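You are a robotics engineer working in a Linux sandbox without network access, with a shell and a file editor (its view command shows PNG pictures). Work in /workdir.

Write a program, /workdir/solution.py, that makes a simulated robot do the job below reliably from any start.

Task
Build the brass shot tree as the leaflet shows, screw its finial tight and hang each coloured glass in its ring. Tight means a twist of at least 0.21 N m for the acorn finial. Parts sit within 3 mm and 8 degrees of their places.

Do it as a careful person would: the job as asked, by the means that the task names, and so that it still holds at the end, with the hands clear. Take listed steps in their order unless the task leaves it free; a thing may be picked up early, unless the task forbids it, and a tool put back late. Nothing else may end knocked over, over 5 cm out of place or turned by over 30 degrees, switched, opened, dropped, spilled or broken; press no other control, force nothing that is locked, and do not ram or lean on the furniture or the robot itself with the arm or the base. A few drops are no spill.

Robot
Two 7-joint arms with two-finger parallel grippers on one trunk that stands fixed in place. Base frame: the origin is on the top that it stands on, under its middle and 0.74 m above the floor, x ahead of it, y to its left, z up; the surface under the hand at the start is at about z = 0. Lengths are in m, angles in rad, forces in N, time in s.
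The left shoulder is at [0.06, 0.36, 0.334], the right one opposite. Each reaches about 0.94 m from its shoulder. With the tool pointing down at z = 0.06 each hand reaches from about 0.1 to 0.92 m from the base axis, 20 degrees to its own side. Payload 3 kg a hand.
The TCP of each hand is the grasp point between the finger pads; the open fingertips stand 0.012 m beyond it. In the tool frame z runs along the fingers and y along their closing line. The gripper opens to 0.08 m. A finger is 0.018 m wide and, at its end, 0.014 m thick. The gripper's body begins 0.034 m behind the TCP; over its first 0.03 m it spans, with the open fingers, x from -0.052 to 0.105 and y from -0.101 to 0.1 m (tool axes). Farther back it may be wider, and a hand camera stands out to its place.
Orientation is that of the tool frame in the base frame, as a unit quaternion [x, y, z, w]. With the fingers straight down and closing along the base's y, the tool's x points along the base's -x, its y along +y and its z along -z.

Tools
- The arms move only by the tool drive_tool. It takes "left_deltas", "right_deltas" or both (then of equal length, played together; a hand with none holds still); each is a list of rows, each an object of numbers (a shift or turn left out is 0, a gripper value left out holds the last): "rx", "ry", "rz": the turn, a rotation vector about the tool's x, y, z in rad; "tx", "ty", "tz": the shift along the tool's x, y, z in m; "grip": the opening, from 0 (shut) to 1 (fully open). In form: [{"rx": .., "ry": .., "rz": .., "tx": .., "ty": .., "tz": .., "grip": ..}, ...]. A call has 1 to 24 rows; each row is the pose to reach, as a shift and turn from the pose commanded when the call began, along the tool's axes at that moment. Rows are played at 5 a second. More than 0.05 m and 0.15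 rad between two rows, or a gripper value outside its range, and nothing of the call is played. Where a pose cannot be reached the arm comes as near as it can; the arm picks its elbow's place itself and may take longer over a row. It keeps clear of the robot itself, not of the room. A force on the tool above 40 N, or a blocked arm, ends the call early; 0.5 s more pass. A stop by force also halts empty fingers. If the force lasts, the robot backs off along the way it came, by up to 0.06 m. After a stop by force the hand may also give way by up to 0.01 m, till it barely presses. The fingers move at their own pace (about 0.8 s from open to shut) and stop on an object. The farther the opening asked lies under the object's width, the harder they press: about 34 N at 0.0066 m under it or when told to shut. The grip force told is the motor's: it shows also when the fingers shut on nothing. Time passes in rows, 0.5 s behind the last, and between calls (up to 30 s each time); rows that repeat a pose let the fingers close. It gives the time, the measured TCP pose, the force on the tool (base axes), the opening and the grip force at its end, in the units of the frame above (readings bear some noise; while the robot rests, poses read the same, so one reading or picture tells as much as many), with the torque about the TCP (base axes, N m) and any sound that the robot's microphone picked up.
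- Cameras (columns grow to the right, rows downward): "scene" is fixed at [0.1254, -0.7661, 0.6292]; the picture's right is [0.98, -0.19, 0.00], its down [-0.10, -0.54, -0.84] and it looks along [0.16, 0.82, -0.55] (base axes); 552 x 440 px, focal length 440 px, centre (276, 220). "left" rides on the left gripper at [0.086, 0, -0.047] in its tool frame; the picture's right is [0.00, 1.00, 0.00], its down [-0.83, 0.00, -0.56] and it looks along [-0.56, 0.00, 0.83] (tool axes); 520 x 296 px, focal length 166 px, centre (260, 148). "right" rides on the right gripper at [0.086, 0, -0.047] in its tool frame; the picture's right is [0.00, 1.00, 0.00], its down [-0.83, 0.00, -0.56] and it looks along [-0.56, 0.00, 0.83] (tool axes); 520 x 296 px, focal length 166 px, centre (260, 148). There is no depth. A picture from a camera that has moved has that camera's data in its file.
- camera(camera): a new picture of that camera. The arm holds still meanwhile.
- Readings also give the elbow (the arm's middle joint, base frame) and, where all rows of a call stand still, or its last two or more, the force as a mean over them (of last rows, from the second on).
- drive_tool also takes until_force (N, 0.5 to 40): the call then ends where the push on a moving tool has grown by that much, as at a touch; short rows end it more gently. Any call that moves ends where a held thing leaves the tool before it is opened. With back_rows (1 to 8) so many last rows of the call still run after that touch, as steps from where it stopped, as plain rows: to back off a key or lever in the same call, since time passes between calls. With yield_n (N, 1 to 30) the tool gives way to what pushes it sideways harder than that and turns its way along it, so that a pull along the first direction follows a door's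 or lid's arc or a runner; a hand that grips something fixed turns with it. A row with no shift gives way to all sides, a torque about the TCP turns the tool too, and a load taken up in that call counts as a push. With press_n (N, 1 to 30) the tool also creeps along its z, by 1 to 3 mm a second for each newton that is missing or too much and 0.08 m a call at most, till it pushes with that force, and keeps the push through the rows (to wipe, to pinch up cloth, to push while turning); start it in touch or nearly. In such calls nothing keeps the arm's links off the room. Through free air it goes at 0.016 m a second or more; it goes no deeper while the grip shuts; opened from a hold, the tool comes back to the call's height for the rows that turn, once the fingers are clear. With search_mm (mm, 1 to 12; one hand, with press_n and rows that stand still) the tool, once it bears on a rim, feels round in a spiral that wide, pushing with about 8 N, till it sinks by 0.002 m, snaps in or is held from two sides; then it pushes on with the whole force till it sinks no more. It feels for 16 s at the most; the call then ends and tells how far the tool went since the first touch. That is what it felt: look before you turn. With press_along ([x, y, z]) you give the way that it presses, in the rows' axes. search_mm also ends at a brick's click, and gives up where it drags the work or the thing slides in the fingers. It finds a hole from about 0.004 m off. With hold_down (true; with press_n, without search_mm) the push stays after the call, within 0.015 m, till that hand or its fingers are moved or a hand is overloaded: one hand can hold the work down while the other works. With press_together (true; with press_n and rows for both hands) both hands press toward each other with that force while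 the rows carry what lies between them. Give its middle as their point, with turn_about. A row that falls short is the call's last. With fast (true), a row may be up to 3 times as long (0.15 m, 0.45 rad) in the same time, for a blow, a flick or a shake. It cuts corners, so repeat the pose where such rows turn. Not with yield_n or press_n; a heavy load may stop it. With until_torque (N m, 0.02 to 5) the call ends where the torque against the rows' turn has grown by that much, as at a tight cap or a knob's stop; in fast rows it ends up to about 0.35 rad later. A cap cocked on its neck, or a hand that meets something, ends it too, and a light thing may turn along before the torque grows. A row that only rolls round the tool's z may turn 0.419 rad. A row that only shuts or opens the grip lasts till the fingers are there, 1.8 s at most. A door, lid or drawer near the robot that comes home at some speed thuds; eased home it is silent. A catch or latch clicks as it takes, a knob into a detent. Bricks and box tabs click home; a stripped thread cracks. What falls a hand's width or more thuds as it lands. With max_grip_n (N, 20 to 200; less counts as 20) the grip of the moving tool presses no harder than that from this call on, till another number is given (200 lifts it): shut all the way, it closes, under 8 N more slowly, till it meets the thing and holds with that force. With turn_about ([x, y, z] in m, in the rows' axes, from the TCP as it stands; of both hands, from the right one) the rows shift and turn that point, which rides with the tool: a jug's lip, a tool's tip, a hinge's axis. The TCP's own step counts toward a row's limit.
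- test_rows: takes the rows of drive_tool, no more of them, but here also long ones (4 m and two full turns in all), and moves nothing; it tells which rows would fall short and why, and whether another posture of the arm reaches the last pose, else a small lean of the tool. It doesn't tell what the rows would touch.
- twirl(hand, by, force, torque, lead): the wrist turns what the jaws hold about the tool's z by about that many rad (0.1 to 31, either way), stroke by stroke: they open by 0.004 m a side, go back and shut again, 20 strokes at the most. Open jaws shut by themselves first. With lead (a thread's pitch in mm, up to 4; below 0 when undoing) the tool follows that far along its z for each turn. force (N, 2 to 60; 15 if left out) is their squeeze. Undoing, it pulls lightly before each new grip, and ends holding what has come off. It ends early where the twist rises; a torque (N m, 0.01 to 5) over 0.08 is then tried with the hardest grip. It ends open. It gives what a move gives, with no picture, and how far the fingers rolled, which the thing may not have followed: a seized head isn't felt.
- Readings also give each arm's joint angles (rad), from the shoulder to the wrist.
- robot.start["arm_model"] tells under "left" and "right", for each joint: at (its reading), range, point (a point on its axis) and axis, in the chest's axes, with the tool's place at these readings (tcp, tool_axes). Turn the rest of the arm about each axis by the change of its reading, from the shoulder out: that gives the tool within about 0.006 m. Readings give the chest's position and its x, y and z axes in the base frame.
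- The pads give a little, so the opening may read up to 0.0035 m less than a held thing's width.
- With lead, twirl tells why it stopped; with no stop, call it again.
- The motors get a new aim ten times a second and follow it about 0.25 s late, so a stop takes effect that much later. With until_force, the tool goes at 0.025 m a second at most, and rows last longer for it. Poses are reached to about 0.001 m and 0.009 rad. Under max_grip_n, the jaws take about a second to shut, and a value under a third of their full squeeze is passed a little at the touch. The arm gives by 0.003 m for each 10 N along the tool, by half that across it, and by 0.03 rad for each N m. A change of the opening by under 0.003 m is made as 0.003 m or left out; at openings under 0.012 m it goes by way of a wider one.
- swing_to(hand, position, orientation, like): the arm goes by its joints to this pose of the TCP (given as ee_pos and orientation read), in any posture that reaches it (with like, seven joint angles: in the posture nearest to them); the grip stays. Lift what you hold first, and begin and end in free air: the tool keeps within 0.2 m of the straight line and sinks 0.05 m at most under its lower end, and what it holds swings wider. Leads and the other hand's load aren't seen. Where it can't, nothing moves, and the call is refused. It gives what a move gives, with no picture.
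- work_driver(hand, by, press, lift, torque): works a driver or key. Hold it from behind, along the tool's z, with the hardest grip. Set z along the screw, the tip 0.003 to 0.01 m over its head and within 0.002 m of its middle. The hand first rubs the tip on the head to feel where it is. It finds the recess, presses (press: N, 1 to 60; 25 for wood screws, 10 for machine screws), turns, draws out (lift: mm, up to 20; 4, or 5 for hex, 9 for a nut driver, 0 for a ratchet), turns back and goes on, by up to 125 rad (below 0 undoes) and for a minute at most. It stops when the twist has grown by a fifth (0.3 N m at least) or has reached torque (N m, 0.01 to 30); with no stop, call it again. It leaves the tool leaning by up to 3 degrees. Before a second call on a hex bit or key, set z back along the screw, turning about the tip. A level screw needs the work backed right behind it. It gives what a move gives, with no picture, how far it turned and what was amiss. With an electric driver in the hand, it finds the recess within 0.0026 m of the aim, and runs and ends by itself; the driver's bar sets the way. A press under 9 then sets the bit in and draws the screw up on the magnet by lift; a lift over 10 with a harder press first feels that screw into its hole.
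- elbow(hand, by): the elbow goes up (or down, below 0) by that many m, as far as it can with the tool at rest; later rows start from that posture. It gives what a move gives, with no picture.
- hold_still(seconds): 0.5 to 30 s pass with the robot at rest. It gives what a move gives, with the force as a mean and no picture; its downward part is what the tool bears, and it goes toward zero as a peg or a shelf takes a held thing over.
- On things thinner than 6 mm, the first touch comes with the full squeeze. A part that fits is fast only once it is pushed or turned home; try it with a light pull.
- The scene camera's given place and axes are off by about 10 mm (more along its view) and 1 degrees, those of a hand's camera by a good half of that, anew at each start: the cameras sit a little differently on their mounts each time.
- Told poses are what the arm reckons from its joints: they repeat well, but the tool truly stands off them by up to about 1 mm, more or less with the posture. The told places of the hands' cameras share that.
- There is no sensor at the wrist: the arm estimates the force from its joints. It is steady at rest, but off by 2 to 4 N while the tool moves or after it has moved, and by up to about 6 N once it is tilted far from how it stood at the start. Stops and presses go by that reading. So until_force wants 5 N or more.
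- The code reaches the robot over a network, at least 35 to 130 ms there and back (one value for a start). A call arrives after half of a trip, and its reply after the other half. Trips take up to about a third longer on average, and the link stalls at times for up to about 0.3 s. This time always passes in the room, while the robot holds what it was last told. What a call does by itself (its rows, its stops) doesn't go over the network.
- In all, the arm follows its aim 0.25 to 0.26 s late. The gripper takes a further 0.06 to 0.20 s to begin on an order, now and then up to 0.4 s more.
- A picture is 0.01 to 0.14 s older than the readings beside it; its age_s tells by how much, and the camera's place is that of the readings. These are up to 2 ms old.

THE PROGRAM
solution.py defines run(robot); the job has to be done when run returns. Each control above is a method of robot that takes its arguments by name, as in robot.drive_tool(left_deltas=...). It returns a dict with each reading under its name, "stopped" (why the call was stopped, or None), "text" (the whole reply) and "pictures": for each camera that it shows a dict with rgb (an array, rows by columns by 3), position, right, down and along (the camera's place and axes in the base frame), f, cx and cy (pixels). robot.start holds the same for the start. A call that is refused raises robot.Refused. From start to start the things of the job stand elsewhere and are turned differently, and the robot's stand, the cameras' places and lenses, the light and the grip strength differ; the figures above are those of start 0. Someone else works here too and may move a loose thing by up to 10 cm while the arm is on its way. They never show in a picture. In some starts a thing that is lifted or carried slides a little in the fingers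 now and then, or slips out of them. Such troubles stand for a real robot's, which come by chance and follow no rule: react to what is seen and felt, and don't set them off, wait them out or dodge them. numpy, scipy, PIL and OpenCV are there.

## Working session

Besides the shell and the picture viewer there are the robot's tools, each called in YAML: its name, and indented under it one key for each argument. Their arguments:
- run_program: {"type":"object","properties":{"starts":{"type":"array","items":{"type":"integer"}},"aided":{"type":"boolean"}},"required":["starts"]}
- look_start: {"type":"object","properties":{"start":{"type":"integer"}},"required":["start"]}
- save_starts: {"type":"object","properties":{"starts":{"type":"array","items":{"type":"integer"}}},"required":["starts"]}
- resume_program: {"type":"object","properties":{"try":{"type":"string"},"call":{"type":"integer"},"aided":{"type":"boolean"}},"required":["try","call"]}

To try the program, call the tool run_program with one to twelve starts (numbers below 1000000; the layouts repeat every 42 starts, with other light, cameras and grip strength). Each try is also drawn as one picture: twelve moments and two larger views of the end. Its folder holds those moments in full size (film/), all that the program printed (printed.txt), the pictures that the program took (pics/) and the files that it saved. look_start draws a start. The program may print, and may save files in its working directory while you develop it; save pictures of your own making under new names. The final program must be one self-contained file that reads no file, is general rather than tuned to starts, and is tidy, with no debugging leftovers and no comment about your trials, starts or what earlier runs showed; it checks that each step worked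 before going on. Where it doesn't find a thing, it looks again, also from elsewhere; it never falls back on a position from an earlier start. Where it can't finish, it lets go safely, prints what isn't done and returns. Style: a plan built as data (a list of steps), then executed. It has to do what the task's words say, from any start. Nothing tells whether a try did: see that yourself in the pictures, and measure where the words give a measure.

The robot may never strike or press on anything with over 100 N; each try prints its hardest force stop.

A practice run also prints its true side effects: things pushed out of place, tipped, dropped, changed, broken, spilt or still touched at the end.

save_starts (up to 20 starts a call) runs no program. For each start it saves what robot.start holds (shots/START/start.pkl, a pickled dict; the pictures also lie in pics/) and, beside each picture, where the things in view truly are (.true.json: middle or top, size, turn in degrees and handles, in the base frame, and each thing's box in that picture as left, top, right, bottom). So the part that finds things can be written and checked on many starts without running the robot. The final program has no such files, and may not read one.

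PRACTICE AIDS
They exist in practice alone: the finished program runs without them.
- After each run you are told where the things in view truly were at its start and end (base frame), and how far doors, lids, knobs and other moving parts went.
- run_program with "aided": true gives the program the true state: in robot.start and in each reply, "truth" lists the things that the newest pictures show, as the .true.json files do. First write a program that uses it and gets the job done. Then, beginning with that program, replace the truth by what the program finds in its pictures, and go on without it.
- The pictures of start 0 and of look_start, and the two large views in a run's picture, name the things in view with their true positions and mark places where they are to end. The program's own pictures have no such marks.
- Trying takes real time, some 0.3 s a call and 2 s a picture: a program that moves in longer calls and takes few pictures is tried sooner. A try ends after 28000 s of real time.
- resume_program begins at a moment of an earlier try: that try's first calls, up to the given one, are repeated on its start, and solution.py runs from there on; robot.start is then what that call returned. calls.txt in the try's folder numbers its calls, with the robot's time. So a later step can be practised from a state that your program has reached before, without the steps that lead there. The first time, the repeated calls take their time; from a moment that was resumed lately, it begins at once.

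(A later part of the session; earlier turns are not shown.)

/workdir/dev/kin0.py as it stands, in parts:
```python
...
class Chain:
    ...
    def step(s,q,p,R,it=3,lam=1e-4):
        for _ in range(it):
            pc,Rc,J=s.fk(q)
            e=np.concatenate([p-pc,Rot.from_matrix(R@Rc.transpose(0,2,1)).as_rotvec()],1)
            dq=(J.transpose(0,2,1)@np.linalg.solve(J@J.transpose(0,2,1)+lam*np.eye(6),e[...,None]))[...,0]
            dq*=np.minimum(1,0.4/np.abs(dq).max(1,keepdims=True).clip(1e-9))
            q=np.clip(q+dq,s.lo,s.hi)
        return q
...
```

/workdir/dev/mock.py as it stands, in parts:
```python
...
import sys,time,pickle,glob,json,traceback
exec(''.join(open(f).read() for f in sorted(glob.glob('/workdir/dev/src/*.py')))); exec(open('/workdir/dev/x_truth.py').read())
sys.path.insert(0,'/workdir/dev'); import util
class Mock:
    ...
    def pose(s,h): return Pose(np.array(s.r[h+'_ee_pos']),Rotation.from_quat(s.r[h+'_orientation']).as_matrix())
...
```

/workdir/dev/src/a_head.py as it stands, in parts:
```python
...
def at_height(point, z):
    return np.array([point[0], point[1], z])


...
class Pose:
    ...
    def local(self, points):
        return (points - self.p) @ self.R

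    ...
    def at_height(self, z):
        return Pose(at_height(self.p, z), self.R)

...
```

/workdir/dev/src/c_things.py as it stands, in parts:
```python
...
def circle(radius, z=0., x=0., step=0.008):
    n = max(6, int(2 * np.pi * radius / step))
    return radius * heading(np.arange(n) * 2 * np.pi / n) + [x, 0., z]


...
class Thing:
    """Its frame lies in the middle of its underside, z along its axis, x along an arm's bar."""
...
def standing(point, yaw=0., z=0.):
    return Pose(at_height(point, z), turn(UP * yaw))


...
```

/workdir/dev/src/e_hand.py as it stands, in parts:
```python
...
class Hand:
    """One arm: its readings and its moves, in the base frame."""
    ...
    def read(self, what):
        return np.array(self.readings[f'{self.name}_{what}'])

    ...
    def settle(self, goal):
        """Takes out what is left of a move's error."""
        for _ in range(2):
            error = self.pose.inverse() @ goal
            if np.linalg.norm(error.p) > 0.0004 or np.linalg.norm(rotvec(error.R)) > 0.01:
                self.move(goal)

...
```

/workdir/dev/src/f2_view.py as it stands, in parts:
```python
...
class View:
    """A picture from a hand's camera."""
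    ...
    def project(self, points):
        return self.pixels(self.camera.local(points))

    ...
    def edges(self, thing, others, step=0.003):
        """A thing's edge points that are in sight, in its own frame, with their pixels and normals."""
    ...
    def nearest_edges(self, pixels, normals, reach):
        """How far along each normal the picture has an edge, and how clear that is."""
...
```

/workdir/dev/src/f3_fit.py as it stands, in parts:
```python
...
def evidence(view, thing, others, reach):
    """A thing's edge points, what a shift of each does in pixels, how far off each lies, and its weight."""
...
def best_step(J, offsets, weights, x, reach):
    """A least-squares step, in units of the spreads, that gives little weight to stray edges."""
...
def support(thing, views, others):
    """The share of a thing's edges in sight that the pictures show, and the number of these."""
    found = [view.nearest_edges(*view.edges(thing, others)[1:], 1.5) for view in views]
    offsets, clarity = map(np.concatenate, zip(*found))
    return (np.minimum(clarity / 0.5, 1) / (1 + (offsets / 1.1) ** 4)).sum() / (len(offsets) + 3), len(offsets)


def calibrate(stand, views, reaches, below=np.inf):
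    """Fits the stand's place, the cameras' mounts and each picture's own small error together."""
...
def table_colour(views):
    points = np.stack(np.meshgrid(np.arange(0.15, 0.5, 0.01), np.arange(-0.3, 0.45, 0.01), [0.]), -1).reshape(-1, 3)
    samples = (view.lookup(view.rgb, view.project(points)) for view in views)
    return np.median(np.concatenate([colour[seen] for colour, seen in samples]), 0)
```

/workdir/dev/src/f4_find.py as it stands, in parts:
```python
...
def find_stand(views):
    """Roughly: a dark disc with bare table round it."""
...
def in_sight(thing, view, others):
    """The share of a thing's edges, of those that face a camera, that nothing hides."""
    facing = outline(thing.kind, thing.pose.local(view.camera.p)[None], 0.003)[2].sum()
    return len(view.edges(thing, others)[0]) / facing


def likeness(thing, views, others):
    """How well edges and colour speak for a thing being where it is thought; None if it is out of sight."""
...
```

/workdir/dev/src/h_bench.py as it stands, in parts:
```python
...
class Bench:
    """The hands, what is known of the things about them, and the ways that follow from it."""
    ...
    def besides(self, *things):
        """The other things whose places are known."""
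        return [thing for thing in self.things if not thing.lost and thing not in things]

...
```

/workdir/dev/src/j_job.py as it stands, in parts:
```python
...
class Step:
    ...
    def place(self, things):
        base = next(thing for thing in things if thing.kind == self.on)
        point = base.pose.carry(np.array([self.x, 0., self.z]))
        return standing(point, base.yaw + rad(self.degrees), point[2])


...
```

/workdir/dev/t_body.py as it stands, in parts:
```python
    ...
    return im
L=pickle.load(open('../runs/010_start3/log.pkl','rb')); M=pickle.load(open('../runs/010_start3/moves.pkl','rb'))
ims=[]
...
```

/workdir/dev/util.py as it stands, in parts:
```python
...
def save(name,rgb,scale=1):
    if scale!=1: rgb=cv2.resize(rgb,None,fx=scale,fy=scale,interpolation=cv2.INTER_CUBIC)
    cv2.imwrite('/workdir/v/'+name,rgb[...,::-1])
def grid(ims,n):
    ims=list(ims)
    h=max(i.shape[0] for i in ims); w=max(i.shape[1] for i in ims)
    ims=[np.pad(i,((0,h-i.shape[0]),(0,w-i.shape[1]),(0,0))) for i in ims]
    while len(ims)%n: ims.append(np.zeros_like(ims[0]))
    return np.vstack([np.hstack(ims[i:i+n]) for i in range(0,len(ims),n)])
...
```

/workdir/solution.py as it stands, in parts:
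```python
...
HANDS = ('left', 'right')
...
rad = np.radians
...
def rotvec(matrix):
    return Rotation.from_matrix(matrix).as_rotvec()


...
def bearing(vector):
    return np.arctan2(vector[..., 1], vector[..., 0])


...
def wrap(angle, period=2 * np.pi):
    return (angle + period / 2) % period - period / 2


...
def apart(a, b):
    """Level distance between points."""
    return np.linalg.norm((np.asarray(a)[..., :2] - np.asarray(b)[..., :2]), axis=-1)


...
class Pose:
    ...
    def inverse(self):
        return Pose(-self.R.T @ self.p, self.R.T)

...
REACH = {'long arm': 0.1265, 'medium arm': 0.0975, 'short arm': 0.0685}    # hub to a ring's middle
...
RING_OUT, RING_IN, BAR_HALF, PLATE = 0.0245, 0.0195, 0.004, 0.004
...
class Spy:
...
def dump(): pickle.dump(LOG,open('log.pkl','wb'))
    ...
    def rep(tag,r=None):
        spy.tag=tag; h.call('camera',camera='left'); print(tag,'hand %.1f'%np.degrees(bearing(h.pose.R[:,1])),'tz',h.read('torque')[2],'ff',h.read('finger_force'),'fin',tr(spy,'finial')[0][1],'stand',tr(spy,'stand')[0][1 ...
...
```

```bash
cd /workdir/dev; df -h /workdir | tail -1; export OMP_NUM_THREADS=1 OPENBLAS_NUM_THREADS=1
(nohup python mock.py "range(0,42,2)" > /tmp/m0.txt 2>&1 &) ; (nohup python mock.py "range(1,42,2)" > /tmp/m1.txt 2>&1 &)
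cat > dbg.py <<'E'


# ---- development logging
import pickle, time, traceback, copy
NAMES={'tree stand':'stand','long tree arm':'long arm','medium tree arm':'medium arm','short tree arm':'short arm','spacer sleeve':'sleeve','acorn finial':'finial',
 'green shooter glass':'green glass','orange shooter glass':'orange glass','blue shooter glass':'blue glass'}
LOG=[]; TXT=[]; G={}
def note(*a): TXT.append(' '.join(map(str,a)))
_print=print
def print(*a): _print(f'[{G["spy"].n}]',*a); note('!!',*a)
def mm(v): return '('+' '.join('%.1f'%(x*1e3) for x in v)+')'
class Spy:
    def __init__(s,robot): s.r=robot; s.Refused=robot.Refused; s.start=robot.start; s.n=0; s.truth=None
    def __getattr__(s,name):
        def f(**k):
            s.n+=1
            try: rep=getattr(s.r,name)(**k)
            except s.Refused as e: note(f'    [{s.n}] {name} REFUSED',str(e)[:300]); raise
            if name=='camera': s.truth=rep.get('truth'); s.pic=rep['pictures'][k['camera']]; return rep
            h=k.get('hand') or ('left' if 'left_deltas' in k else 'right')
            ex=[l for l in rep['text'].split('\n') if not l.startswith(('left_','right_','chest','clock','left joints','right joints'))]
            note(f'    [{s.n}] {name[:5]} {h[0]} {rep[h+"_ee_pos"]} F{rep[h+"_contact_force"]} g{rep[h+"_finger_gap"]} t{rep["clock"]}',k.get('until_force',''),*[e[:330] for e in ex])
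            if name=='twirl': note('        T',rep[h+'_torque'],rep[h+'_finger_force'])
            return rep
        return f
def true_err(thing):
    T=[t for t in G['spy'].truth or [] if NAMES.get(t['name'])==thing.kind]
    if not T: return ''
    mid=thing.middle if thing.kind!='stand' else thing.pose.p
    t=min(T,key=lambda t:np.linalg.norm(mid-t['centre'])); e=mid-t['centre']
    if thing.kind=='stand': e[2]=0
    y=' yaw %.1f'%wrap(np.degrees(thing.yaw)-t['yaw'],60 if thing.kind=='stand' else 180) if thing.kind in REACH or thing.kind=='stand' else ''
    return f'ERR {mm(e)}{y} tilt {np.degrees(np.arccos(thing.pose.R[2,2].clip(-1,1))):.0f}/{t["tilt"]}'
def hook(cls,name):
    def deco(f):
        old=getattr(cls,name); setattr(cls,name,lambda s,*a,**k:f(old,s,*a,**k))
    return deco
@hook(Eyes,'look')
def _(old,s,hand):
    v=old(s,hand); b=s.bench; p=dict(G['spy'].pic); p['rgb']=cv2.imencode('.png',np.asarray(p['rgb']))[1]
    fl=lambda P:P and (P.p.copy(),P.R.copy())
    LOG.append(dict(call=G['spy'].n,hand=hand.name,step=G.get('step'),pic=p,truth=G['spy'].truth,readings={k:x for k,x in hand.readings.items() if k not in('pictures','text','truth')},
        mount=fl(hand.mount),colour=hand.table_colour,things=[(t.kind,fl(t.pose),t.placed,t.lost) for t in b.things],held=b.things.index(hand.thing) if hand.thing else None,grip=fl(hand.grip),bodies=v.bodies.astype(np.float32),uses=[]))
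    v.index=len(LOG)-1; note(f'    [{G["spy"].n}] pic {v.index} {hand.name}'); return v
def use(views,what,thing):
    if len(views)==1: LOG[views[0].index]['uses'].append((what,G['job'].bench.things.index(thing)))
@hook(Eyes,'confirm')
def _(old,s,thing,views,*a,**k):
    p=thing.middle; r=old(s,thing,views,*a,**k); use(views,'confirm',thing)
    note('  confirm',thing.kind,r,'like %.2f'%(likeness(thing,views,s.bench.besides(thing)) or -1),'shift',mm(thing.middle-p),true_err(thing)); return r
@hook(Eyes,'check_grip')
def _(old,s,view):
    h=view.hand; g=h.grip; r=old(s,view); use([view],'grip',h.thing); d=h.grip@g.inverse()
    note('  grip',h.thing.kind,r,'sup %.2f/%d'%support(h.thing,[view],s.bench.besides(h.thing)),'slide',mm(d.p),np.degrees(rotvec(d.R)).round(1),true_err(h.thing)); return r
@hook(Eyes,'sight')
def _(old,s,step,view):
    b=s.bench; p=step.place(b.things).p; base=next(t for t in b.things if t.kind==step.on); use([view],'sight',base); r=old(s,step,view)
    note('  sight',step.on,'sup %.2f/%d'%support(base,[view],b.besides(base)),'shift',mm(r.p-p),true_err(base)); return r
@hook(Eyes,'check_neighbours')
def _(old,s,view,point):
    b=s.bench; old(s,view,point); out=[]
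    for t in b.things:
        if not t.placed and t is not view.hand.thing and 0.01<apart(t.middle,point)<0.2:
            o=b.besides(t); out.append('%s %.2f:%.2f%s'%(t.kind[:3],in_sight(t,view,o),likeness(fit(t,[view],o),[view],o) or -1,' LOST'*t.lost))
    note('  neighbours',*out)
@hook(Eyes,'pick_out')
def _(old,s,thing,views,corners,least):
    p=thing.middle; r=old(s,thing,views,corners,least); print('pick_out',thing.kind,r,'like %.2f'%(likeness(thing,views,s.bench.besides(thing)) or -1),'from',mm(p),'to',mm(thing.middle),'upright' if thing.upright else 'lying',true_err(thing)); return r
@hook(Eyes,'survey')
def _(old,s,stray):
    old(s,stray); b=s.bench; G['world']=(b.leaflets,b.clutter,b.spots,b.wall)
    G['spy'].truth=list({(t['name'],tuple(t['centre'])):t for l in LOG for t in l['truth'] or []}.values())
    for t in b.things: note('  found',t.kind,mm(t.middle),true_err(t))
    note('  wall',b.wall,'clutter',len(b.clutter),'spots',len(b.spots),*[mm(h.mount.p) for h in b.hands])
@hook(Job,'grasp')
def _(old,s,thing,w):
    R=w.goal.R; note('  GRASP',thing.kind,w.hand.name,mm(w.goal.p),'yaw %.0f tilt %.0f cost %.1f out %d'%(np.degrees(bearing(R[:,1]))-90,np.degrees(np.arctan2(-R[2,0],-R[2,2])),w.cost,len(w.out))); return old(s,thing,w)
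@hook(Job,'set_aside')
def _(old,s,thing,*a): print('aside',thing.kind); return old(s,thing,*a)
@hook(Job,'carry_out')
def _(old,s,step):
    G['job']=s; G['step']=str(step); note('STEP',step,'call',G['spy'].n,'cpu %.0f'%time.process_time()); return old(s,step)
_run=run
def run(robot):
    G['spy']=Spy(robot)
    try: _run(G['spy'])
    except Exception: _print(traceback.format_exc())
    finally:
        pickle.dump(dict(log=LOG,world=G.get('world')),open('log.pkl','wb')); open('log.txt','w').write('\n'.join(TXT)+'\n')
E
cat > mk.sh <<'E'
#!/bin/bash
cd /workdir/dev; cat src/*.py "$@" > ../solution.py; python -m py_compile ../solution.py && wc -l ../solution.py
E
./mk.sh dbg.py
```

```text
/dev/vda        252G  1.9G   80G   3% /
1863 ../solution.py
```

run_program:
  starts: [0]
  aided: true

```text
start 0: the program ran to its end; ended at 125 s after 55 calls; force stops 0; side effects: none; picture: runs/029_start0/film.png
truly, at the start (base frame, m): tree stand middle [0.285, 0.044, 0.108], turned -88.0 degrees; long tree arm middle [0.319, 0.171, 0.009], turned 4.0 degrees; spacer sleeve middle [0.227, -0.261, 0.023], turned -113.0 degrees; green shooter glass middle [0.371, -0.264, 0.029], turned 120.0 degrees; green shooter glass middle [0.419, -0.045, 0.029], turned 44.0 degrees; medium tree arm middle [0.342, 0.261, 0.009], turned -4.0 degrees; spacer sleeve middle [0.131, -0.1, 0.023], turned 7.0 degrees; orange shooter glass middle [0.194, -0.185, 0.029], turned 144.0 degrees; orange shooter glass middle [0.294, -0.09, 0.029], turned 90.0 degrees; short tree arm middle [0.318, 0.366, 0.009], turned -11.0 degrees; blue shooter glass middle [0.367, -0.181, 0.029], turned 99.0 degrees; blue shooter glass middle [0.444, 0.042, 0.029], turned -43.0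 degrees; acorn finial middle [0.291, -0.274, 0.012], turned -30.0 degrees; shot tree leaflet middle [0.618, -0.205, 0.133], turned -90.0 degrees; red dasher bottle middle [0.415, -0.375, 0.05], turned -90.0 degrees; small rye bottle middle [0.44, -0.465, 0.07], turned -90.0 degrees
truly, at the end (base frame, m): tree stand middle [0.285, 0.044, 0.108], turned -88.0 degrees; long tree arm middle [0.319, 0.171, 0.009], turned 4.0 degrees; spacer sleeve middle [0.227, -0.261, 0.023], turned -113.0 degrees; green shooter glass middle [0.371, -0.264, 0.029], turned 120.0 degrees; green shooter glass middle [0.419, -0.045, 0.029], turned 44.0 degrees; medium tree arm middle [0.342, 0.261, 0.009], turned -4.0 degrees; spacer sleeve middle [0.131, -0.1, 0.023], turned 7.0 degrees; orange shooter glass middle [0.194, -0.185, 0.029], turned 144.0 degrees; orange shooter glass middle [0.294, -0.09, 0.029], turned 90.0 degrees; short tree arm middle [0.318, 0.366, 0.009], turned -11.0 degrees; blue shooter glass middle [0.367, -0.181, 0.029], turned 99.0 degrees; blue shooter glass middle [0.444, 0.042, 0.029], turned -43.0 degrees; acorn finial middle [0.291, -0.274, 0.012], turned -30.0 degrees; absinthe glass middle [0.37, 0.695, 0.053], turned -90.0 degrees; copper stirring spoon middle [0.187, -0.727, 0.021], turned -90.0 degrees; absinthe glass middle [0.37, 0.595, 0.053], turned -90.0 degrees
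ame); setattr(cls,name,lambda s,*a,**k:f(old,s,*a,**k))
                                                            ~^^^^^^^^^^^^^^
  File "solution.py", line 1856, in _
    G['job']=s; G['step']=str(step); note('STEP',step,'call',G['spy'].n,'cpu %.0f'%time.process_time()); return old(s,step)
                                                                                                                ~~~^^^^^^^^
  File "solution.py", line 1478, in carry_out
    return getattr(self, step.action)(step)
           ~~~~~~~~~~~~~~~~~~~~~~~~~~^^^^^^
  File "solution.py", line 1707, in thread
    self.mount(step, STUD_TOP, HEX_TOP - 0.006)
    ~~~~~~~~~~^^^^^^^^^^^^^^^^^^^^^^^^^^^^^^^^^
  File "solution.py", line 1683, in mount
    hand = self.fetch(step)
  File "solution.py", line 1642, in fetch
    return self.take(thing, lambda hand, grip: bench.way_on(step, thing, bench.besides(thing), hand, grip))
           ~~~~~~~~~^^^^^^^^^^^^^^^^^^^^^^^^^^^^^^^^^^^^^^^^^^^^^^^^^^^^^^^^^^^^^^^^^^^^^^^^^^^^^^^^^^^^^^^
  File "solution.py", line 1582, in take
    self.grasp(thing, way)
    ~~~~~~~~~~^^^^^^^^^^^^
  File "solution.py", line 1810, in <lambda>
    old=getattr(cls,name); setattr(cls,name,lambda s,*a,**k:f(old,s,*a,**k))
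                                                            ~^^^^^^^^^^^^^^
  File "solution.py", line 1851, in _
    R=w.goal.R; note('  GRASP',thing.kind,w.hand.name,mm(w.goal.p),'yaw %.0f tilt %.0f cost %.1f out %d'%(np.degrees(bearing(R[:,1]))-90,np.degrees(np.arctan2(-R[2,0],-R[2,2])),w.cost,len(w.out))); return old(s,thing,w)
                                                                                                                                                                                                             ~~~^^^^^^^^^^^
  File "solution.py", line 1607, in grasp
    eyes.check_neighbours(view, thing.middle)
    ~~~~~~~~~~~~~~~~~~~~~^^^^^^^^^^^^^^^^^^^^
  File "solution.py", line 1810, in <lambda>
    old=getattr(cls,name); setattr(cls,name,lambda s,*a,**k:f(old,s,*a,**k))
                                                            ~^^^^^^^^^^^^^^
  File "solution.py", line 1838, in _
    o=b.besides(t); out.append('%s %.2f:%.2f%s'%(t.kind[:3],in_sight(t,view,o),likeness(fit(t,[view],o),[view],o) or -1,' LOST'*t.lost))
                                                                                                                        ~~~~~~~^~~~~~~
TypeError: can't multiply sequence by non-int of type 'numpy.bool'
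```

```bash
cd /workdir/dev; sed -i "s/' LOST'\*t.lost/' LOST'*int(t.lost)/" dbg.py; grep -v '^    \[' ../runs/029_start0/log.txt; ./mk.sh dbg.py; cat /tmp/m0.txt /tmp/m1.txt
```

```text
STEP find the parts call 0 cpu 1
  found stand (285.8 43.5 108.0) ERR (0.8 -0.5 0.0) yaw -0.0 tilt 0/0
  found green glass (419.0 -44.6 29.0) ERR (-0.0 0.4 0.0) tilt 0/0
  found green glass (372.0 -263.9 29.0) ERR (1.0 0.1 0.0) tilt 0/0
  found orange glass (295.0 -89.7 29.0) ERR (1.0 0.3 -0.0) tilt 0/0
  found orange glass (194.3 -185.2 29.0) ERR (0.3 -0.2 0.0) tilt 0/0
  found blue glass (367.7 -181.4 29.0) ERR (0.7 -0.4 -0.0) tilt 0/0
  found blue glass (444.3 42.2 29.0) ERR (0.3 0.2 0.0) tilt 0/0
  found sleeve (131.4 -100.6 23.0) ERR (0.4 -0.6 0.0) tilt 0/0
  found sleeve (227.3 -262.0 23.0) ERR (0.3 -1.0 -0.0) tilt 0/0
  found long arm (319.4 170.7 8.9) ERR (0.4 -0.3 -0.1) yaw -0.4 tilt 0/0
  found medium arm (341.5 260.2 8.9) ERR (-0.5 -0.8 -0.1) yaw -0.4 tilt 0/0
  found short arm (318.4 365.7 8.9) ERR (0.4 -0.3 -0.1) yaw 0.5 tilt 0/0
  found finial (291.1 -274.3 12.7) ERR (0.1 -0.3 0.7) tilt 102/103
  wall 0.7320000000000002 clutter 4480 spots 893 (-0.4 -4.1 1.2) (-1.7 3.0 -2.7)
STEP lay_out the parts call 47 cpu 21
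STEP thread the long arm call 48 cpu 37
  GRASP long arm right (319.4 170.7 16.6) yaw 34 tilt -12 cost 1.9 out 0
  confirm long arm True like 0.79 shift (0.5 -0.3 0.0) ERR (0.9 -0.5 -0.1) yaw -0.3 tilt 0/0
1863 ../solution.py
0 ok calls 271 pics 84 cpu 54 (lay 14) R:lon-11 L:sle R:med L:sle+12 R:sho+12 L:ora+12 L:fin-11 R:gre+12 L:gre R:ora-48 R:ora L:blu-12 R:blu-12
1 ok calls 273 pics 84 cpu 43 (lay 11) (no orange glass) L:lon-12 L:sle R:med L:sle R:sho+12 L:fin-18 R:ora-12 L:gre-48 L:gre+24 R:ora R:ora L:blu L:blu+36
3 ok calls 281 pics 88 cpu 70 (lay 18) R:sle-48 R:fin+18 L:lon R:sle R:med L:sle+12 R:sho L:fin-11 L:gre-12 R:gre-12 L:ora-12 L:ora L:blu-12 R:blu
```

run_program:
  starts: [0]
  aided: true

```text
start 0: the program ran to its end; ended at 633 s after 503 calls; force stops 0; side effects: tr arm0 is still touched; picture: runs/030_start0/film.png
truly, at the start (base frame, m): tree stand middle [0.285, 0.044, 0.108], turned -88.0 degrees; long tree arm middle [0.319, 0.171, 0.009], turned 4.0 degrees; spacer sleeve middle [0.227, -0.261, 0.023], turned -113.0 degrees; green shooter glass middle [0.371, -0.264, 0.029], turned 120.0 degrees; green shooter glass middle [0.419, -0.045, 0.029], turned 44.0 degrees; medium tree arm middle [0.342, 0.261, 0.009], turned -4.0 degrees; spacer sleeve middle [0.131, -0.1, 0.023], turned 7.0 degrees; orange shooter glass middle [0.194, -0.185, 0.029], turned 144.0 degrees; orange shooter glass middle [0.294, -0.09, 0.029], turned 90.0 degrees; short tree arm middle [0.318, 0.366, 0.009], turned -11.0 degrees; blue shooter glass middle [0.367, -0.181, 0.029], turned 99.0 degrees; blue shooter glass middle [0.444, 0.042, 0.029], turned -43.0 degrees; acorn finial middle [0.291, -0.274, 0.012], turned -30.0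 degrees; shot tree leaflet middle [0.618, -0.205, 0.133], turned -90.0 degrees; red dasher bottle middle [0.415, -0.375, 0.05], turned -90.0 degrees; small rye bottle middle [0.44, -0.465, 0.07], turned -90.0 degrees
truly, at the end (base frame, m): tree stand middle [0.285, 0.044, 0.108], turned -88.0 degrees; long tree arm middle [0.261, -0.741, 0.394], turned -78.0 degrees; spacer sleeve middle [0.227, -0.261, 0.023], turned -113.0 degrees; green shooter glass middle [0.371, -0.264, 0.029], turned 120.0 degrees; green shooter glass middle [0.419, -0.045, 0.029], turned 44.0 degrees; medium tree arm middle [0.342, 0.261, 0.009], turned -4.0 degrees; spacer sleeve middle [0.131, -0.1, 0.023], turned 7.0 degrees; orange shooter glass middle [0.194, -0.185, 0.029], turned 144.0 degrees; orange shooter glass middle [0.294, -0.09, 0.029], turned 90.0 degrees; short tree arm middle [0.318, 0.366, 0.009], turned -11.0 degrees; blue shooter glass middle [0.367, -0.181, 0.029], turned 99.0 degrees; blue shooter glass middle [0.444, 0.042, 0.029], turned -43.0 degrees; acorn finial middle [0.291, -0.274, 0.012], turned -30.0 degrees; absinthe glass middle [0.37, 0.695, 0.053], turned -90.0 degrees; copper stirring spoon middle [0.187, -0.727, 0.021], turned -90.0 degrees; absinthe glass middle [0.37, 0.595, 0.053], turned -90.0 degrees
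 a height of 0.1966
[231] thread the long arm: it stopped at a height of 0.1961
[241] thread the long arm: it stopped at a height of 0.1967
[251] thread the long arm: it stopped at a height of 0.1959
[252] thread the long arm: the long arm does not go on
[262] thread the long arm: it stopped at a height of 0.1963
[271] thread the long arm: it stopped at a height of 0.1959
[281] thread the long arm: it stopped at a height of 0.1960
[291] thread the long arm: it stopped at a height of 0.1966
[301] thread the long arm: it stopped at a height of 0.1956
[302] thread the long arm: the long arm does not go on
[312] thread the long arm: it stopped at a height of 0.1963
[322] thread the long arm: it stopped at a height of 0.1966
[332] thread the long arm: it stopped at a height of 0.1964
[342] thread the long arm: it stopped at a height of 0.1962
[352] thread the long arm: it stopped at a height of 0.1964
[353] thread the long arm: the long arm does not go on
[363] thread the long arm: it stopped at a height of 0.1961
[371] thread the long arm: it stopped at a height of 0.1965
[380] thread the long arm: it stopped at a height of 0.1967
[390] thread the long arm: it stopped at a height of 0.1962
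[400] thread the long arm: it stopped at a height of 0.1968
[401] thread the long arm: the long arm does not go on
[411] thread the long arm: it stopped at a height of 0.1965
[421] thread the long arm: it stopped at a height of 0.1964
[431] thread the long arm: it stopped at a height of 0.1963
[440] thread the long arm: it stopped at a height of 0.1964
[450] thread the long arm: it stopped at a height of 0.1966
[451] thread the long arm: the long arm does not go on
[461] thread the long arm: it stopped at a height of 0.1965
[471] thread the long arm: it stopped at a height of 0.1966
[480] thread the long arm: it stopped at a height of 0.1964
[490] thread the long arm: it stopped at a height of 0.1962
[500] thread the long arm: it stopped at a height of 0.1963
[501] thread the long arm: the long arm does not go on
[501] Stopped: could not thread the long arm. Not done: thread the long arm, thread the sleeve, thread the medium arm, thread the sleeve, thread the short arm, set_on the finial, tighten the finial, hang the green glass, hang the green glass, hang the orange glass, hang the orange glass, hang the blue glass, hang the blue glass, inspect the parts.
[501] letting go: there is no room to put the long arm down
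[501] letting go: there is no room to put the long arm down
```

```bash
cd /workdir/dev; sed -n '/STEP thread/,$p' ../runs/030_start0/log.txt | head -75 | cut -c1-220; grep -c . ../runs/030_start0/log.txt; grep 'grip long' ../runs/030_start0/log.txt | awk 'NR%6==0'
```

```text
STEP thread the long arm call 48 cpu 34
  GRASP long arm right (319.6 170.6 16.6) yaw 34 tilt -12 cost 1.9 out 0
    [49] swing r [0.3195, 0.1706, 0.3502] F[-0.2, -0.6, 0.9] g0.08 t105.9 
    [50] drive r [0.3194, 0.1706, 0.3501] F[-0.3, -0.6, 0.9] g0.046 t107.2 
    [51] drive r [0.3205, 0.1701, 0.0867] F[0.3, -0.3, 0.6] g0.046 t109.4 
    [52] pic 14 right
  confirm long arm True like 0.80 shift (-0.2 -0.2 0.0) ERR (0.4 -0.6 -0.1) yaw -0.4 tilt 0/0
  neighbours blu 0.98:0.76 med 0.80:0.31 sho 0.59:0.79
    [53] drive r [0.3195, 0.1701, 0.0164] F[0.4, 0.1, 0.2] g0.046 t113.5 6.0
    [54] pic 15 right
  confirm long arm True like 0.76 shift (0.2 0.7 -0.0) ERR (0.6 0.1 -0.1) yaw -0.5 tilt 0/0
    [55] drive r [0.3195, 0.171, 0.0163] F[0.6, 0.1, 0.2] g0.046 t114.6 
    [56] drive r [0.3196, 0.171, 0.0163] F[0.6, 0.1, 0.4] g0.0278 t116.1 
    [57] drive r [0.3192, 0.1712, 0.0363] F[0.5, -1.0, -0.8] g0.0278 t117.2 
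    [58] drive r [0.3191, 0.1714, 0.35] F[-0.1, -0.7, -2.8] g0.0278 t119.6 
    [59] swing r [0.2854, 0.0433, 0.3502] F[0.7, -0.9, -1.6] g0.0278 t121.7 
    [60] pic 16 right
  sight stand sup 0.75/236 shift (0.3 -0.4 0.0) ERR (0.6 -0.6 0.0) yaw 21.9 tilt 0/0
  grip long arm True sup 0.82/164 slide (-1.3 -0.0 2.1) [ 0.6  1.8 -0.5] ERR (-0.4 1.1 -1.5) yaw 0.5 tilt 2/0
    [61] drive r [0.2852, 0.0424, 0.2458] F[0.7, -1.8, -2.0] g0.0278 t123.2 
    [62] pic 17 right
  sight stand sup 0.72/222 shift (-0.3 0.2 0.0) ERR (0.6 -0.6 0.0) yaw 21.9 tilt 0/0
  grip long arm True sup 0.83/166 slide (0.1 0.3 -0.8) [ 0. -0.  0.] ERR (-0.0 1.5 -2.1) yaw 0.8 tilt 0/2
    [63] drive r [0.2853, 0.0425, 0.2373] F[-0.3, -1.0, -1.6] g0.0278 t125.0 6.0
    [64] drive r [0.2855, 0.0434, 0.2182] F[1.0, 0.2, -0.1] g0.0278 t127.7 6.0 stopped in row 10 (right hand): the force on the tool changed by as much as was asked; the commanded pose now lies on the row's line, as far 
    [65] drive r [0.2855, 0.0434, 0.2182] F[0.3, 0.2, -0.4] g0.0278 t129.0 7.0 stopped in row 3 (right hand): the force on the tool changed by as much as was asked; the commanded pose now lies on the row's line, as far a
!! thread the long arm: it stopped at a height of 0.2004
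    [66] drive r [0.2857, 0.042, 0.2457] F[0.4, -0.6, -1.7] g0.0278 t130.2 
    [67] drive r [0.2861, 0.0433, 0.2453] F[0.5, -0.4, -2.2] g0.0278 t131.1 
    [68] pic 18 right
  sight stand sup 0.69/220 shift (-0.2 0.2 0.0) ERR (0.6 -0.6 0.0) yaw 21.9 tilt 0/0
  grip long arm True sup 0.80/166 slide (0.6 -0.4 2.3) [-0.3 -1.6  0.3] ERR (0.1 0.5 0.3) yaw 0.4 tilt 1/2
    [69] drive r [0.285, 0.0433, 0.2486] F[1.5, -1.4, -1.0] g0.0278 t132.3 
    [70] pic 19 right
  sight stand sup 0.70/217 shift (-0.5 0.3 0.0) ERR (0.6 -0.6 0.0) yaw 21.9 tilt 0/0
  grip long arm True sup 0.76/165 slide (0.1 -0.0 0.1) [-0.2 -0.1 -0. ] ERR (0.1 0.3 -0.5) yaw -0.4 tilt 0/0
    [71] drive r [0.2849, 0.0434, 0.2477] F[1.4, -1.2, -1.1] g0.0278 t133.6 
    [72] drive r [0.2852, 0.0442, 0.2483] F[1.0, -1.4, -2.3] g0.0278 t134.4 
    [73] drive r [0.2852, 0.0443, 0.2393] F[1.0, -1.5, -1.3] g0.0278 t135.6 6.0
    [74] drive r [0.2854, 0.0442, 0.2183] F[1.1, 0.2, 0.5] g0.0278 t138.3 6.0 stopped in row 11 (right hand): the force on the tool changed by as much as was asked; the commanded pose now lies on the row's line, as far a
    [75] drive r [0.2854, 0.0443, 0.2181] F[1.0, 0.3, 0.3] g0.0278 t139.5 7.0 stopped in row 2 (right hand): the force on the tool changed by as much as was asked; the commanded pose now lies on the row's line, as far al
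!! thread the long arm: it stopped at a height of 0.1981
    [76] drive r [0.2851, 0.044, 0.2482] F[0.4, -0.5, -1.8] g0.0278 t140.7 
    [77] drive r [0.2853, 0.044, 0.2482] F[0.2, -0.7, -1.3] g0.0278 t141.5 
    [78] pic 20 right
  sight stand sup 0.69/217 shift (-0.6 0.6 0.0) ERR (0.6 -0.6 0.0) yaw 21.9 tilt 0/0
  grip long arm True sup 0.80/165 slide (-0.1 0.0 0.7) [-0.1 -0.1  0. ] ERR (0.3 0.8 -0.6) yaw 0.5 tilt 0/0
    [79] drive r [0.2855, 0.0436, 0.2481] F[0.7, -0.9, -1.6] g0.0278 t143.0 
    [80] pic 21 right
  sight stand sup 0.70/215 shift (0.6 0.0 0.0) ERR (0.6 -0.6 0.0) yaw 21.9 tilt 0/0
  grip long arm True sup 0.79/166 slide (0.2 0.1 -0.3) [ 0.   0.1 -0.1] ERR (-0.6 0.4 -0.3) yaw 0.2 tilt 0/0
    [81] drive r [0.2853, 0.0437, 0.2487] F[1.3, -0.8, -1.6] g0.0278 t144.3 
    [82] drive r [0.2864, 0.0433, 0.2479] F[0.3, -1.1, -1.2] g0.0278 t145.2 
    [83] drive r [0.2865, 0.0438, 0.239] F[0.8, -1.4, -0.2] g0.0278 t146.4 6.0
    [84] drive r [0.2856, 0.0441, 0.2183] F[-3.0, -0.2, -0.2] g0.0278 t149.3 6.0 stopped in row 11 (right hand): the force on the tool changed by as much as was asked; the commanded pose now lies on the row's line, as fa
    [85] drive r [0.2861, 0.0441, 0.2188] F[-2.6, -1.2, 1.3] g0.0278 t150.4 7.0 stopped in row 3 (right hand): the force on the tool changed by as much as was asked; the commanded pose now lies on the row's line, as far 
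!! thread the long arm: it stopped at a height of 0.1985
    [86] drive r [0.2866, 0.0444, 0.2472] F[1.4, 1.0, -1.2] g0.0278 t151.6 
    [87] drive r [0.2862, 0.0436, 0.2486] F[1.1, 0.7, -0.9] g0.0278 t152.5 
    [88] pic 22 right
  sight stand sup 0.70/204 shift (0.6 0.1 0.0) ERR (0.6 -0.6 0.0) yaw 21.9 tilt 0/0
  grip long arm True sup 0.81/165 slide (-0.1 -0.1 -0.5) [0.  0.5 0.2] ERR (0.3 0.4 -0.4) yaw 0.2 tilt 1/1
    [89] drive r [0.2859, 0.0435, 0.2482] F[0.1, -0.7, -1.5] g0.0278 t154.0 
    [90] pic 23 right
  sight stand sup 0.68/216 shift (-1.1 0.2 0.0) ERR (0.6 -0.6 0.0) yaw 21.9 tilt 0/0
  grip long arm True sup 0.80/168 slide (-0.0 0.1 0.4) [ 0.  -0.  -0.3] ERR (-0.2 0.4 -0.2) yaw -0.1 tilt 0/0
    [91] drive r [0.2848, 0.0437, 0.2482] F[0.5, -1.1, -1.5] g0.0278 t155.3 
    [92] drive r [0.2847, 0.0438, 0.2392] F[0.8, -0.8, -0.3] g0.0278 t156.5 6.0
    [93] drive r [0.2853, 0.0442, 0.2181] F[0.1, -0.1, -1.0] g0.0278 t159.3 6.0 stopped in row 11 (right hand): the force on the tool changed by as much as was asked; the commanded pose now lies on the row's line, as far
    [94] drive r [0.2853, 0.0442, 0.2181] F[0.9, -0.1, -0.9] g0.0278 t160.5 7.0 stopped in row 3 (right hand): the force on the tool changed by as much as was asked; the commanded pose now lies on the row's line, as far 
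!! thread the long arm: it stopped at a height of 0.1978
    [95] drive r [0.2851, 0.0435, 0.2483] F[1.1, -0.5, -2.2] g0.0278 t161.9 
    [96] drive r [0.285, 0.0435, 0.2482] F[1.1, -0.6, -2.3] g0.0278 t162.8 
    [97] pic 24 right
  sight stand sup 0.71/216 shift (-0.8 0.2 0.0) ERR (0.6 -0.6 0.0) yaw 21.9 tilt 0/0
761
  grip long arm True sup 0.79/166 slide (0.2 0.1 -0.3) [ 0.   0.1 -0.1] ERR (-0.6 0.4 -0.3) yaw 0.2 tilt 0/0
  grip long arm True sup 0.83/164 slide (0.1 -0.1 -0.2) [-0.1  0.  -0.1] ERR (0.0 0.3 0.2) yaw -0.2 tilt 0/0
  grip long arm True sup 0.81/165 slide (0.5 -0.9 0.3) [ 0.2  0.1 -0.2] ERR (0.3 1.6 -2.1) yaw 0.5 tilt 0/2
  grip long arm True sup 0.81/178 slide (0.1 -0.2 0.0) [-0.1  0.  -0.1] ERR (-0.5 1.3 -2.0) yaw 0.3 tilt 0/2
  grip long arm True sup 0.81/185 slide (-0.7 0.0 0.0) [ 0.2  0.5 -0. ] ERR (0.3 1.8 -1.8) yaw 1.1 tilt 1/1
  grip long arm True sup 0.81/188 slide (-0.4 0.3 -0.0) [ 0.1  0.2 -0.3] ERR (-0.6 1.2 -1.9) yaw 0.5 tilt 0/2
  grip long arm True sup 0.80/188 slide (-0.2 0.5 0.1) [-0.1  0.2 -0. ] ERR (-0.3 0.6 -2.6) yaw 1.0 tilt 0/1
  grip long arm True sup 0.81/188 slide (0.1 0.0 -0.0) [-0.1 -0.3  0. ] ERR (-0.7 1.1 -1.9) yaw -0.1 tilt 0/1
  grip long arm True sup 0.80/190 slide (0.2 0.3 -0.3) [-0.2 -0.4  0. ] ERR (-0.5 1.1 -2.1) yaw 0.6 tilt 1/1
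  grip long arm True sup 0.81/193 slide (-0.0 0.2 -0.4) [-0.2 -0.2  0.1] ERR (0.0 0.9 -1.5) yaw 0.1 tilt 0/1
  grip long arm True sup 0.81/194 slide (-0.2 0.2 -0.0) [ 0.3  0.3 -0.1] ERR (-0.5 0.2 -1.4) yaw 0.6 tilt 0/1
  grip long arm True sup 0.80/195 slide (0.4 -0.2 -0.1) [-0.1 -0.3 -0.1] ERR (0.0 0.2 -1.8) yaw -0.2 tilt 0/1
  grip long arm True sup 0.81/198 slide (0.1 -0.3 0.7) [-0.1 -0.2  0. ] ERR (-0.1 0.2 -1.8) yaw 0.6 tilt 0/1
  grip long arm True sup 0.81/199 slide (0.1 -0.0 -0.2) [-0.1 -0.2  0.1] ERR (-0.2 1.0 -2.5) yaw 0.4 tilt 0/1
  grip long arm True sup 0.81/201 slide (-0.7 0.0 0.0) [ 0.1  0.1 -0.1] ERR (0.2 1.1 -1.5) yaw -0.1 tilt 0/1
```

```bash
cd /workdir/dev; grep 'found stand' ../runs/030_start0/log.txt; cat > vt.py <<'E'
# offline vision test bed for log.pkl of dbg.py
import pickle,glob,time,sys,copy
exec(''.join(open(f).read() for f in sorted(glob.glob('/workdir/dev/src/*.py'))))
_d=open('/workdir/dev/dbg.py').read(); exec(_d[_d.index('NAMES='):_d.index('def note')]); exec(_d[_d.index('def mm'):_d.index('class Spy')]); exec(_d[_d.index('def true_err'):_d.index('def hook')])
sys.path.insert(0,"/workdir/dev"); from util import save,grid
np.set_printoptions(precision=3,suppress=True,linewidth=170)
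class O: pass
G['spy']=O()
def load(run): return pickle.load(open(glob.glob(f'/workdir/runs/{run}*')[0]+'/log.pkl','rb'))
def view_of(l,hands=None):
    """the view with the things as they were thought to be"""
    h=hands[l['hand']] if hands else Hand(None,l['hand'],dict(l['readings'])); h.readings=l['readings']
    if not hands: h.mount=Pose(*l['mount']); h.table_colour=l['colour']
    v=View(h,dict(l['pic'],rgb=cv2.imdecode(l['pic']['rgb'],1)),l['bodies']); v.things=[Thing(k,Pose(*p),a,b) for k,p,a,b in l['things']]; v.truth=l['truth']; v.l=l
    h.thing=None if l['held'] is None else v.things[l['held']]; h.grip=l['grip'] and Pose(*l['grip']); G['spy'].truth=l['truth']
    return v
def bench_of(v):
    b=Bench.__new__(Bench); b.things=v.things; b.stand=v.things[0]; return b
def survey_views(L,n=14):
    hands={h:Hand(None,h,dict(L[0]['readings'])) for h in HANDS}; V=[view_of(l,hands) for l in L[:n]]
    for h in hands.values(): h.table_colour=table_colour([v for v in V[:8] if v.hand is h])
    return V
def overlay(v,things,scale=3,box=None,reach=2,all_things=None):
    im=cv2.resize(v.rgb.astype(np.uint8),None,fx=scale,fy=scale,interpolation=cv2.INTER_CUBIC)
    for t in things:
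        pts,px,n=v.edges(t,[o for o in (all_things or things) if o is not t and not (o.kind==t.kind and np.linalg.norm(o.middle-t.middle)<0.015)]); d,c=v.nearest_edges(px,n,reach)
        for q,cc in zip(px,c): cv2.circle(im,tuple(np.rint((q+0.5)*scale-0.5).astype(int)),max(1,scale//5),(0,255,255) if cc>0.4 else (255,0,0),-1 if scale>3 else 0)
    if box is not None:
        u,w=np.rint(v.project(np.array(box[0]))).clip(-100,600).astype(int); r=box[1]
        im=np.pad(im,((400*scale,)*2,(400*scale,)*2,(0,0)))[(400+w-r)*scale:(400+w+r)*scale,(400+u-r)*scale:(400+u+r)*scale]
    return np.ascontiguousarray(im[::-1,::-1])
def dims(pairs,reach=1.5):
    """pairs: (view, thing, others) -> radial/axial residual per edge group, mm"""
    G={}
    for v,t,o in pairs:
        P,g,d,w=evidence(v,t,o,reach); L=t.pose.local(P); g=g@t.pose.R
        c=np.zeros_like(L)
        if t.kind in REACH:
            R_=REACH[t.kind]; ring=np.abs(L[:,0])>R_-RING_OUT-0.001; c[ring,0]=np.sign(L[ring,0])*R_; bar=~ring&(np.abs(L[:,0])>0.0155); c[bar,0]=L[bar,0]
        r=(L-c)*[1,1,0]; n=np.linalg.norm(r,axis=1)
        for k in range(len(L)):
            key=(round(float(n[k])*1e3,1),round(float(L[k,2])*1e3,1))
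            if t.kind=='stand' and 5.4<key[0]<6.4: key=(6.0,198.0 if key[1]>197.9 else 130.)
            G.setdefault(key,[]).append((g[k]@r[k]/n[k]*1e-3,g[k,2]*1e-3,d[k],w[k]))
    for key in sorted(G,key=lambda k:k[::-1]):
        a=np.array(G[key]); x=best_step(a[:,:2]*0.7,a[:,2],a[:,3],np.zeros(2),reach)*0.7
        if len(a)>7: print(key,len(a),"h%.1f"%(a[:,3]>0).mean(),"%.2f %.2f"%tuple(x),end=" | ")
E
cat > /tmp/q.py <<'E'
exec(open('/workdir/dev/vt.py').read())
ims=[]
for run in ('030','029'):
    V=survey_views(load(run)['log']); W,N=V[:8],V[8:]
    S=find_stand(W); calibrate(S,W,(10,8,6,3,2),0.02); calibrate(S,W,(4,3,2,1.5))
    for v in N: v.settle(v.error)
    calibrate(S,V,(6,4,3,2),0.06); print(run,np.degrees(S.yaw))
    for y in range(0,60,5):
        g=Thing('stand',standing(S.pose.p,rad(y))); f=fit(g,N,[],reaches=(4,3,2,2,1.5,1.5)); print(y,'%.3f'%support(g,N,[])[0],'-> %.1f %.3f'%(np.degrees(f.yaw),support(f,N,[])[0]),mm(f.pose.p-S.pose.p))
    g=Thing('stand',standing(S.pose.p,rad(32)))
    ims+=[overlay(v,[g],7,(at_height(S.pose.p,0.2),22)) for v in N]
save('a.png',grid(ims,6))
E
python /tmp/q.py
```

```text
  found stand (285.6 43.4 108.0) ERR (0.6 -0.6 0.0) yaw 21.9 tilt 0/0
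030 11.181980231538892
0 0.788 -> -0.9 0.792 (-0.0 0.1 0.0)
5 0.774 -> -0.7 0.790 (-0.0 0.0 0.0)
10 0.771 -> -0.7 0.789 (-0.0 0.1 0.0)
15 0.773 -> -1.3 0.789 (-0.0 0.1 0.0)
20 0.769 -> 3.2 0.779 (-0.1 0.1 0.0)
25 0.765 -> 12.6 0.779 (-0.0 0.1 0.0)
30 0.760 -> 14.5 0.777 (-0.0 0.1 0.0)
35 0.755 -> 25.0 0.764 (0.0 0.0 0.0)
40 0.759 -> 57.8 0.794 (0.0 0.0 0.0)
45 0.767 -> 57.9 0.793 (0.0 0.0 0.0)
50 0.782 -> 58.8 0.790 (-0.0 0.0 0.0)
55 0.796 -> 58.8 0.790 (-0.0 0.1 0.0)
029 5.291632057330848
0 0.804 -> -0.0 0.796 (-0.1 -0.1 0.0)
5 0.799 -> 12.1 0.797 (-0.1 0.1 0.0)
10 0.796 -> 13.0 0.799 (-0.1 0.1 0.0)
15 0.798 -> 13.7 0.801 (-0.0 0.1 0.0)
20 0.806 -> 22.9 0.806 (-0.0 0.1 0.0)
25 0.807 -> 26.6 0.811 (-0.0 0.1 0.0)
30 0.807 -> 28.0 0.808 (-0.0 0.0 0.0)
35 0.805 -> 29.8 0.803 (-0.0 0.0 0.0)
40 0.790 -> 30.5 0.804 (-0.0 0.0 0.0)
45 0.791 -> 57.5 0.798 (-0.1 -0.1 0.0)
50 0.795 -> 58.1 0.797 (-0.1 -0.1 0.0)
55 0.800 -> 58.3 0.798 (-0.1 -0.1 0.0)
```

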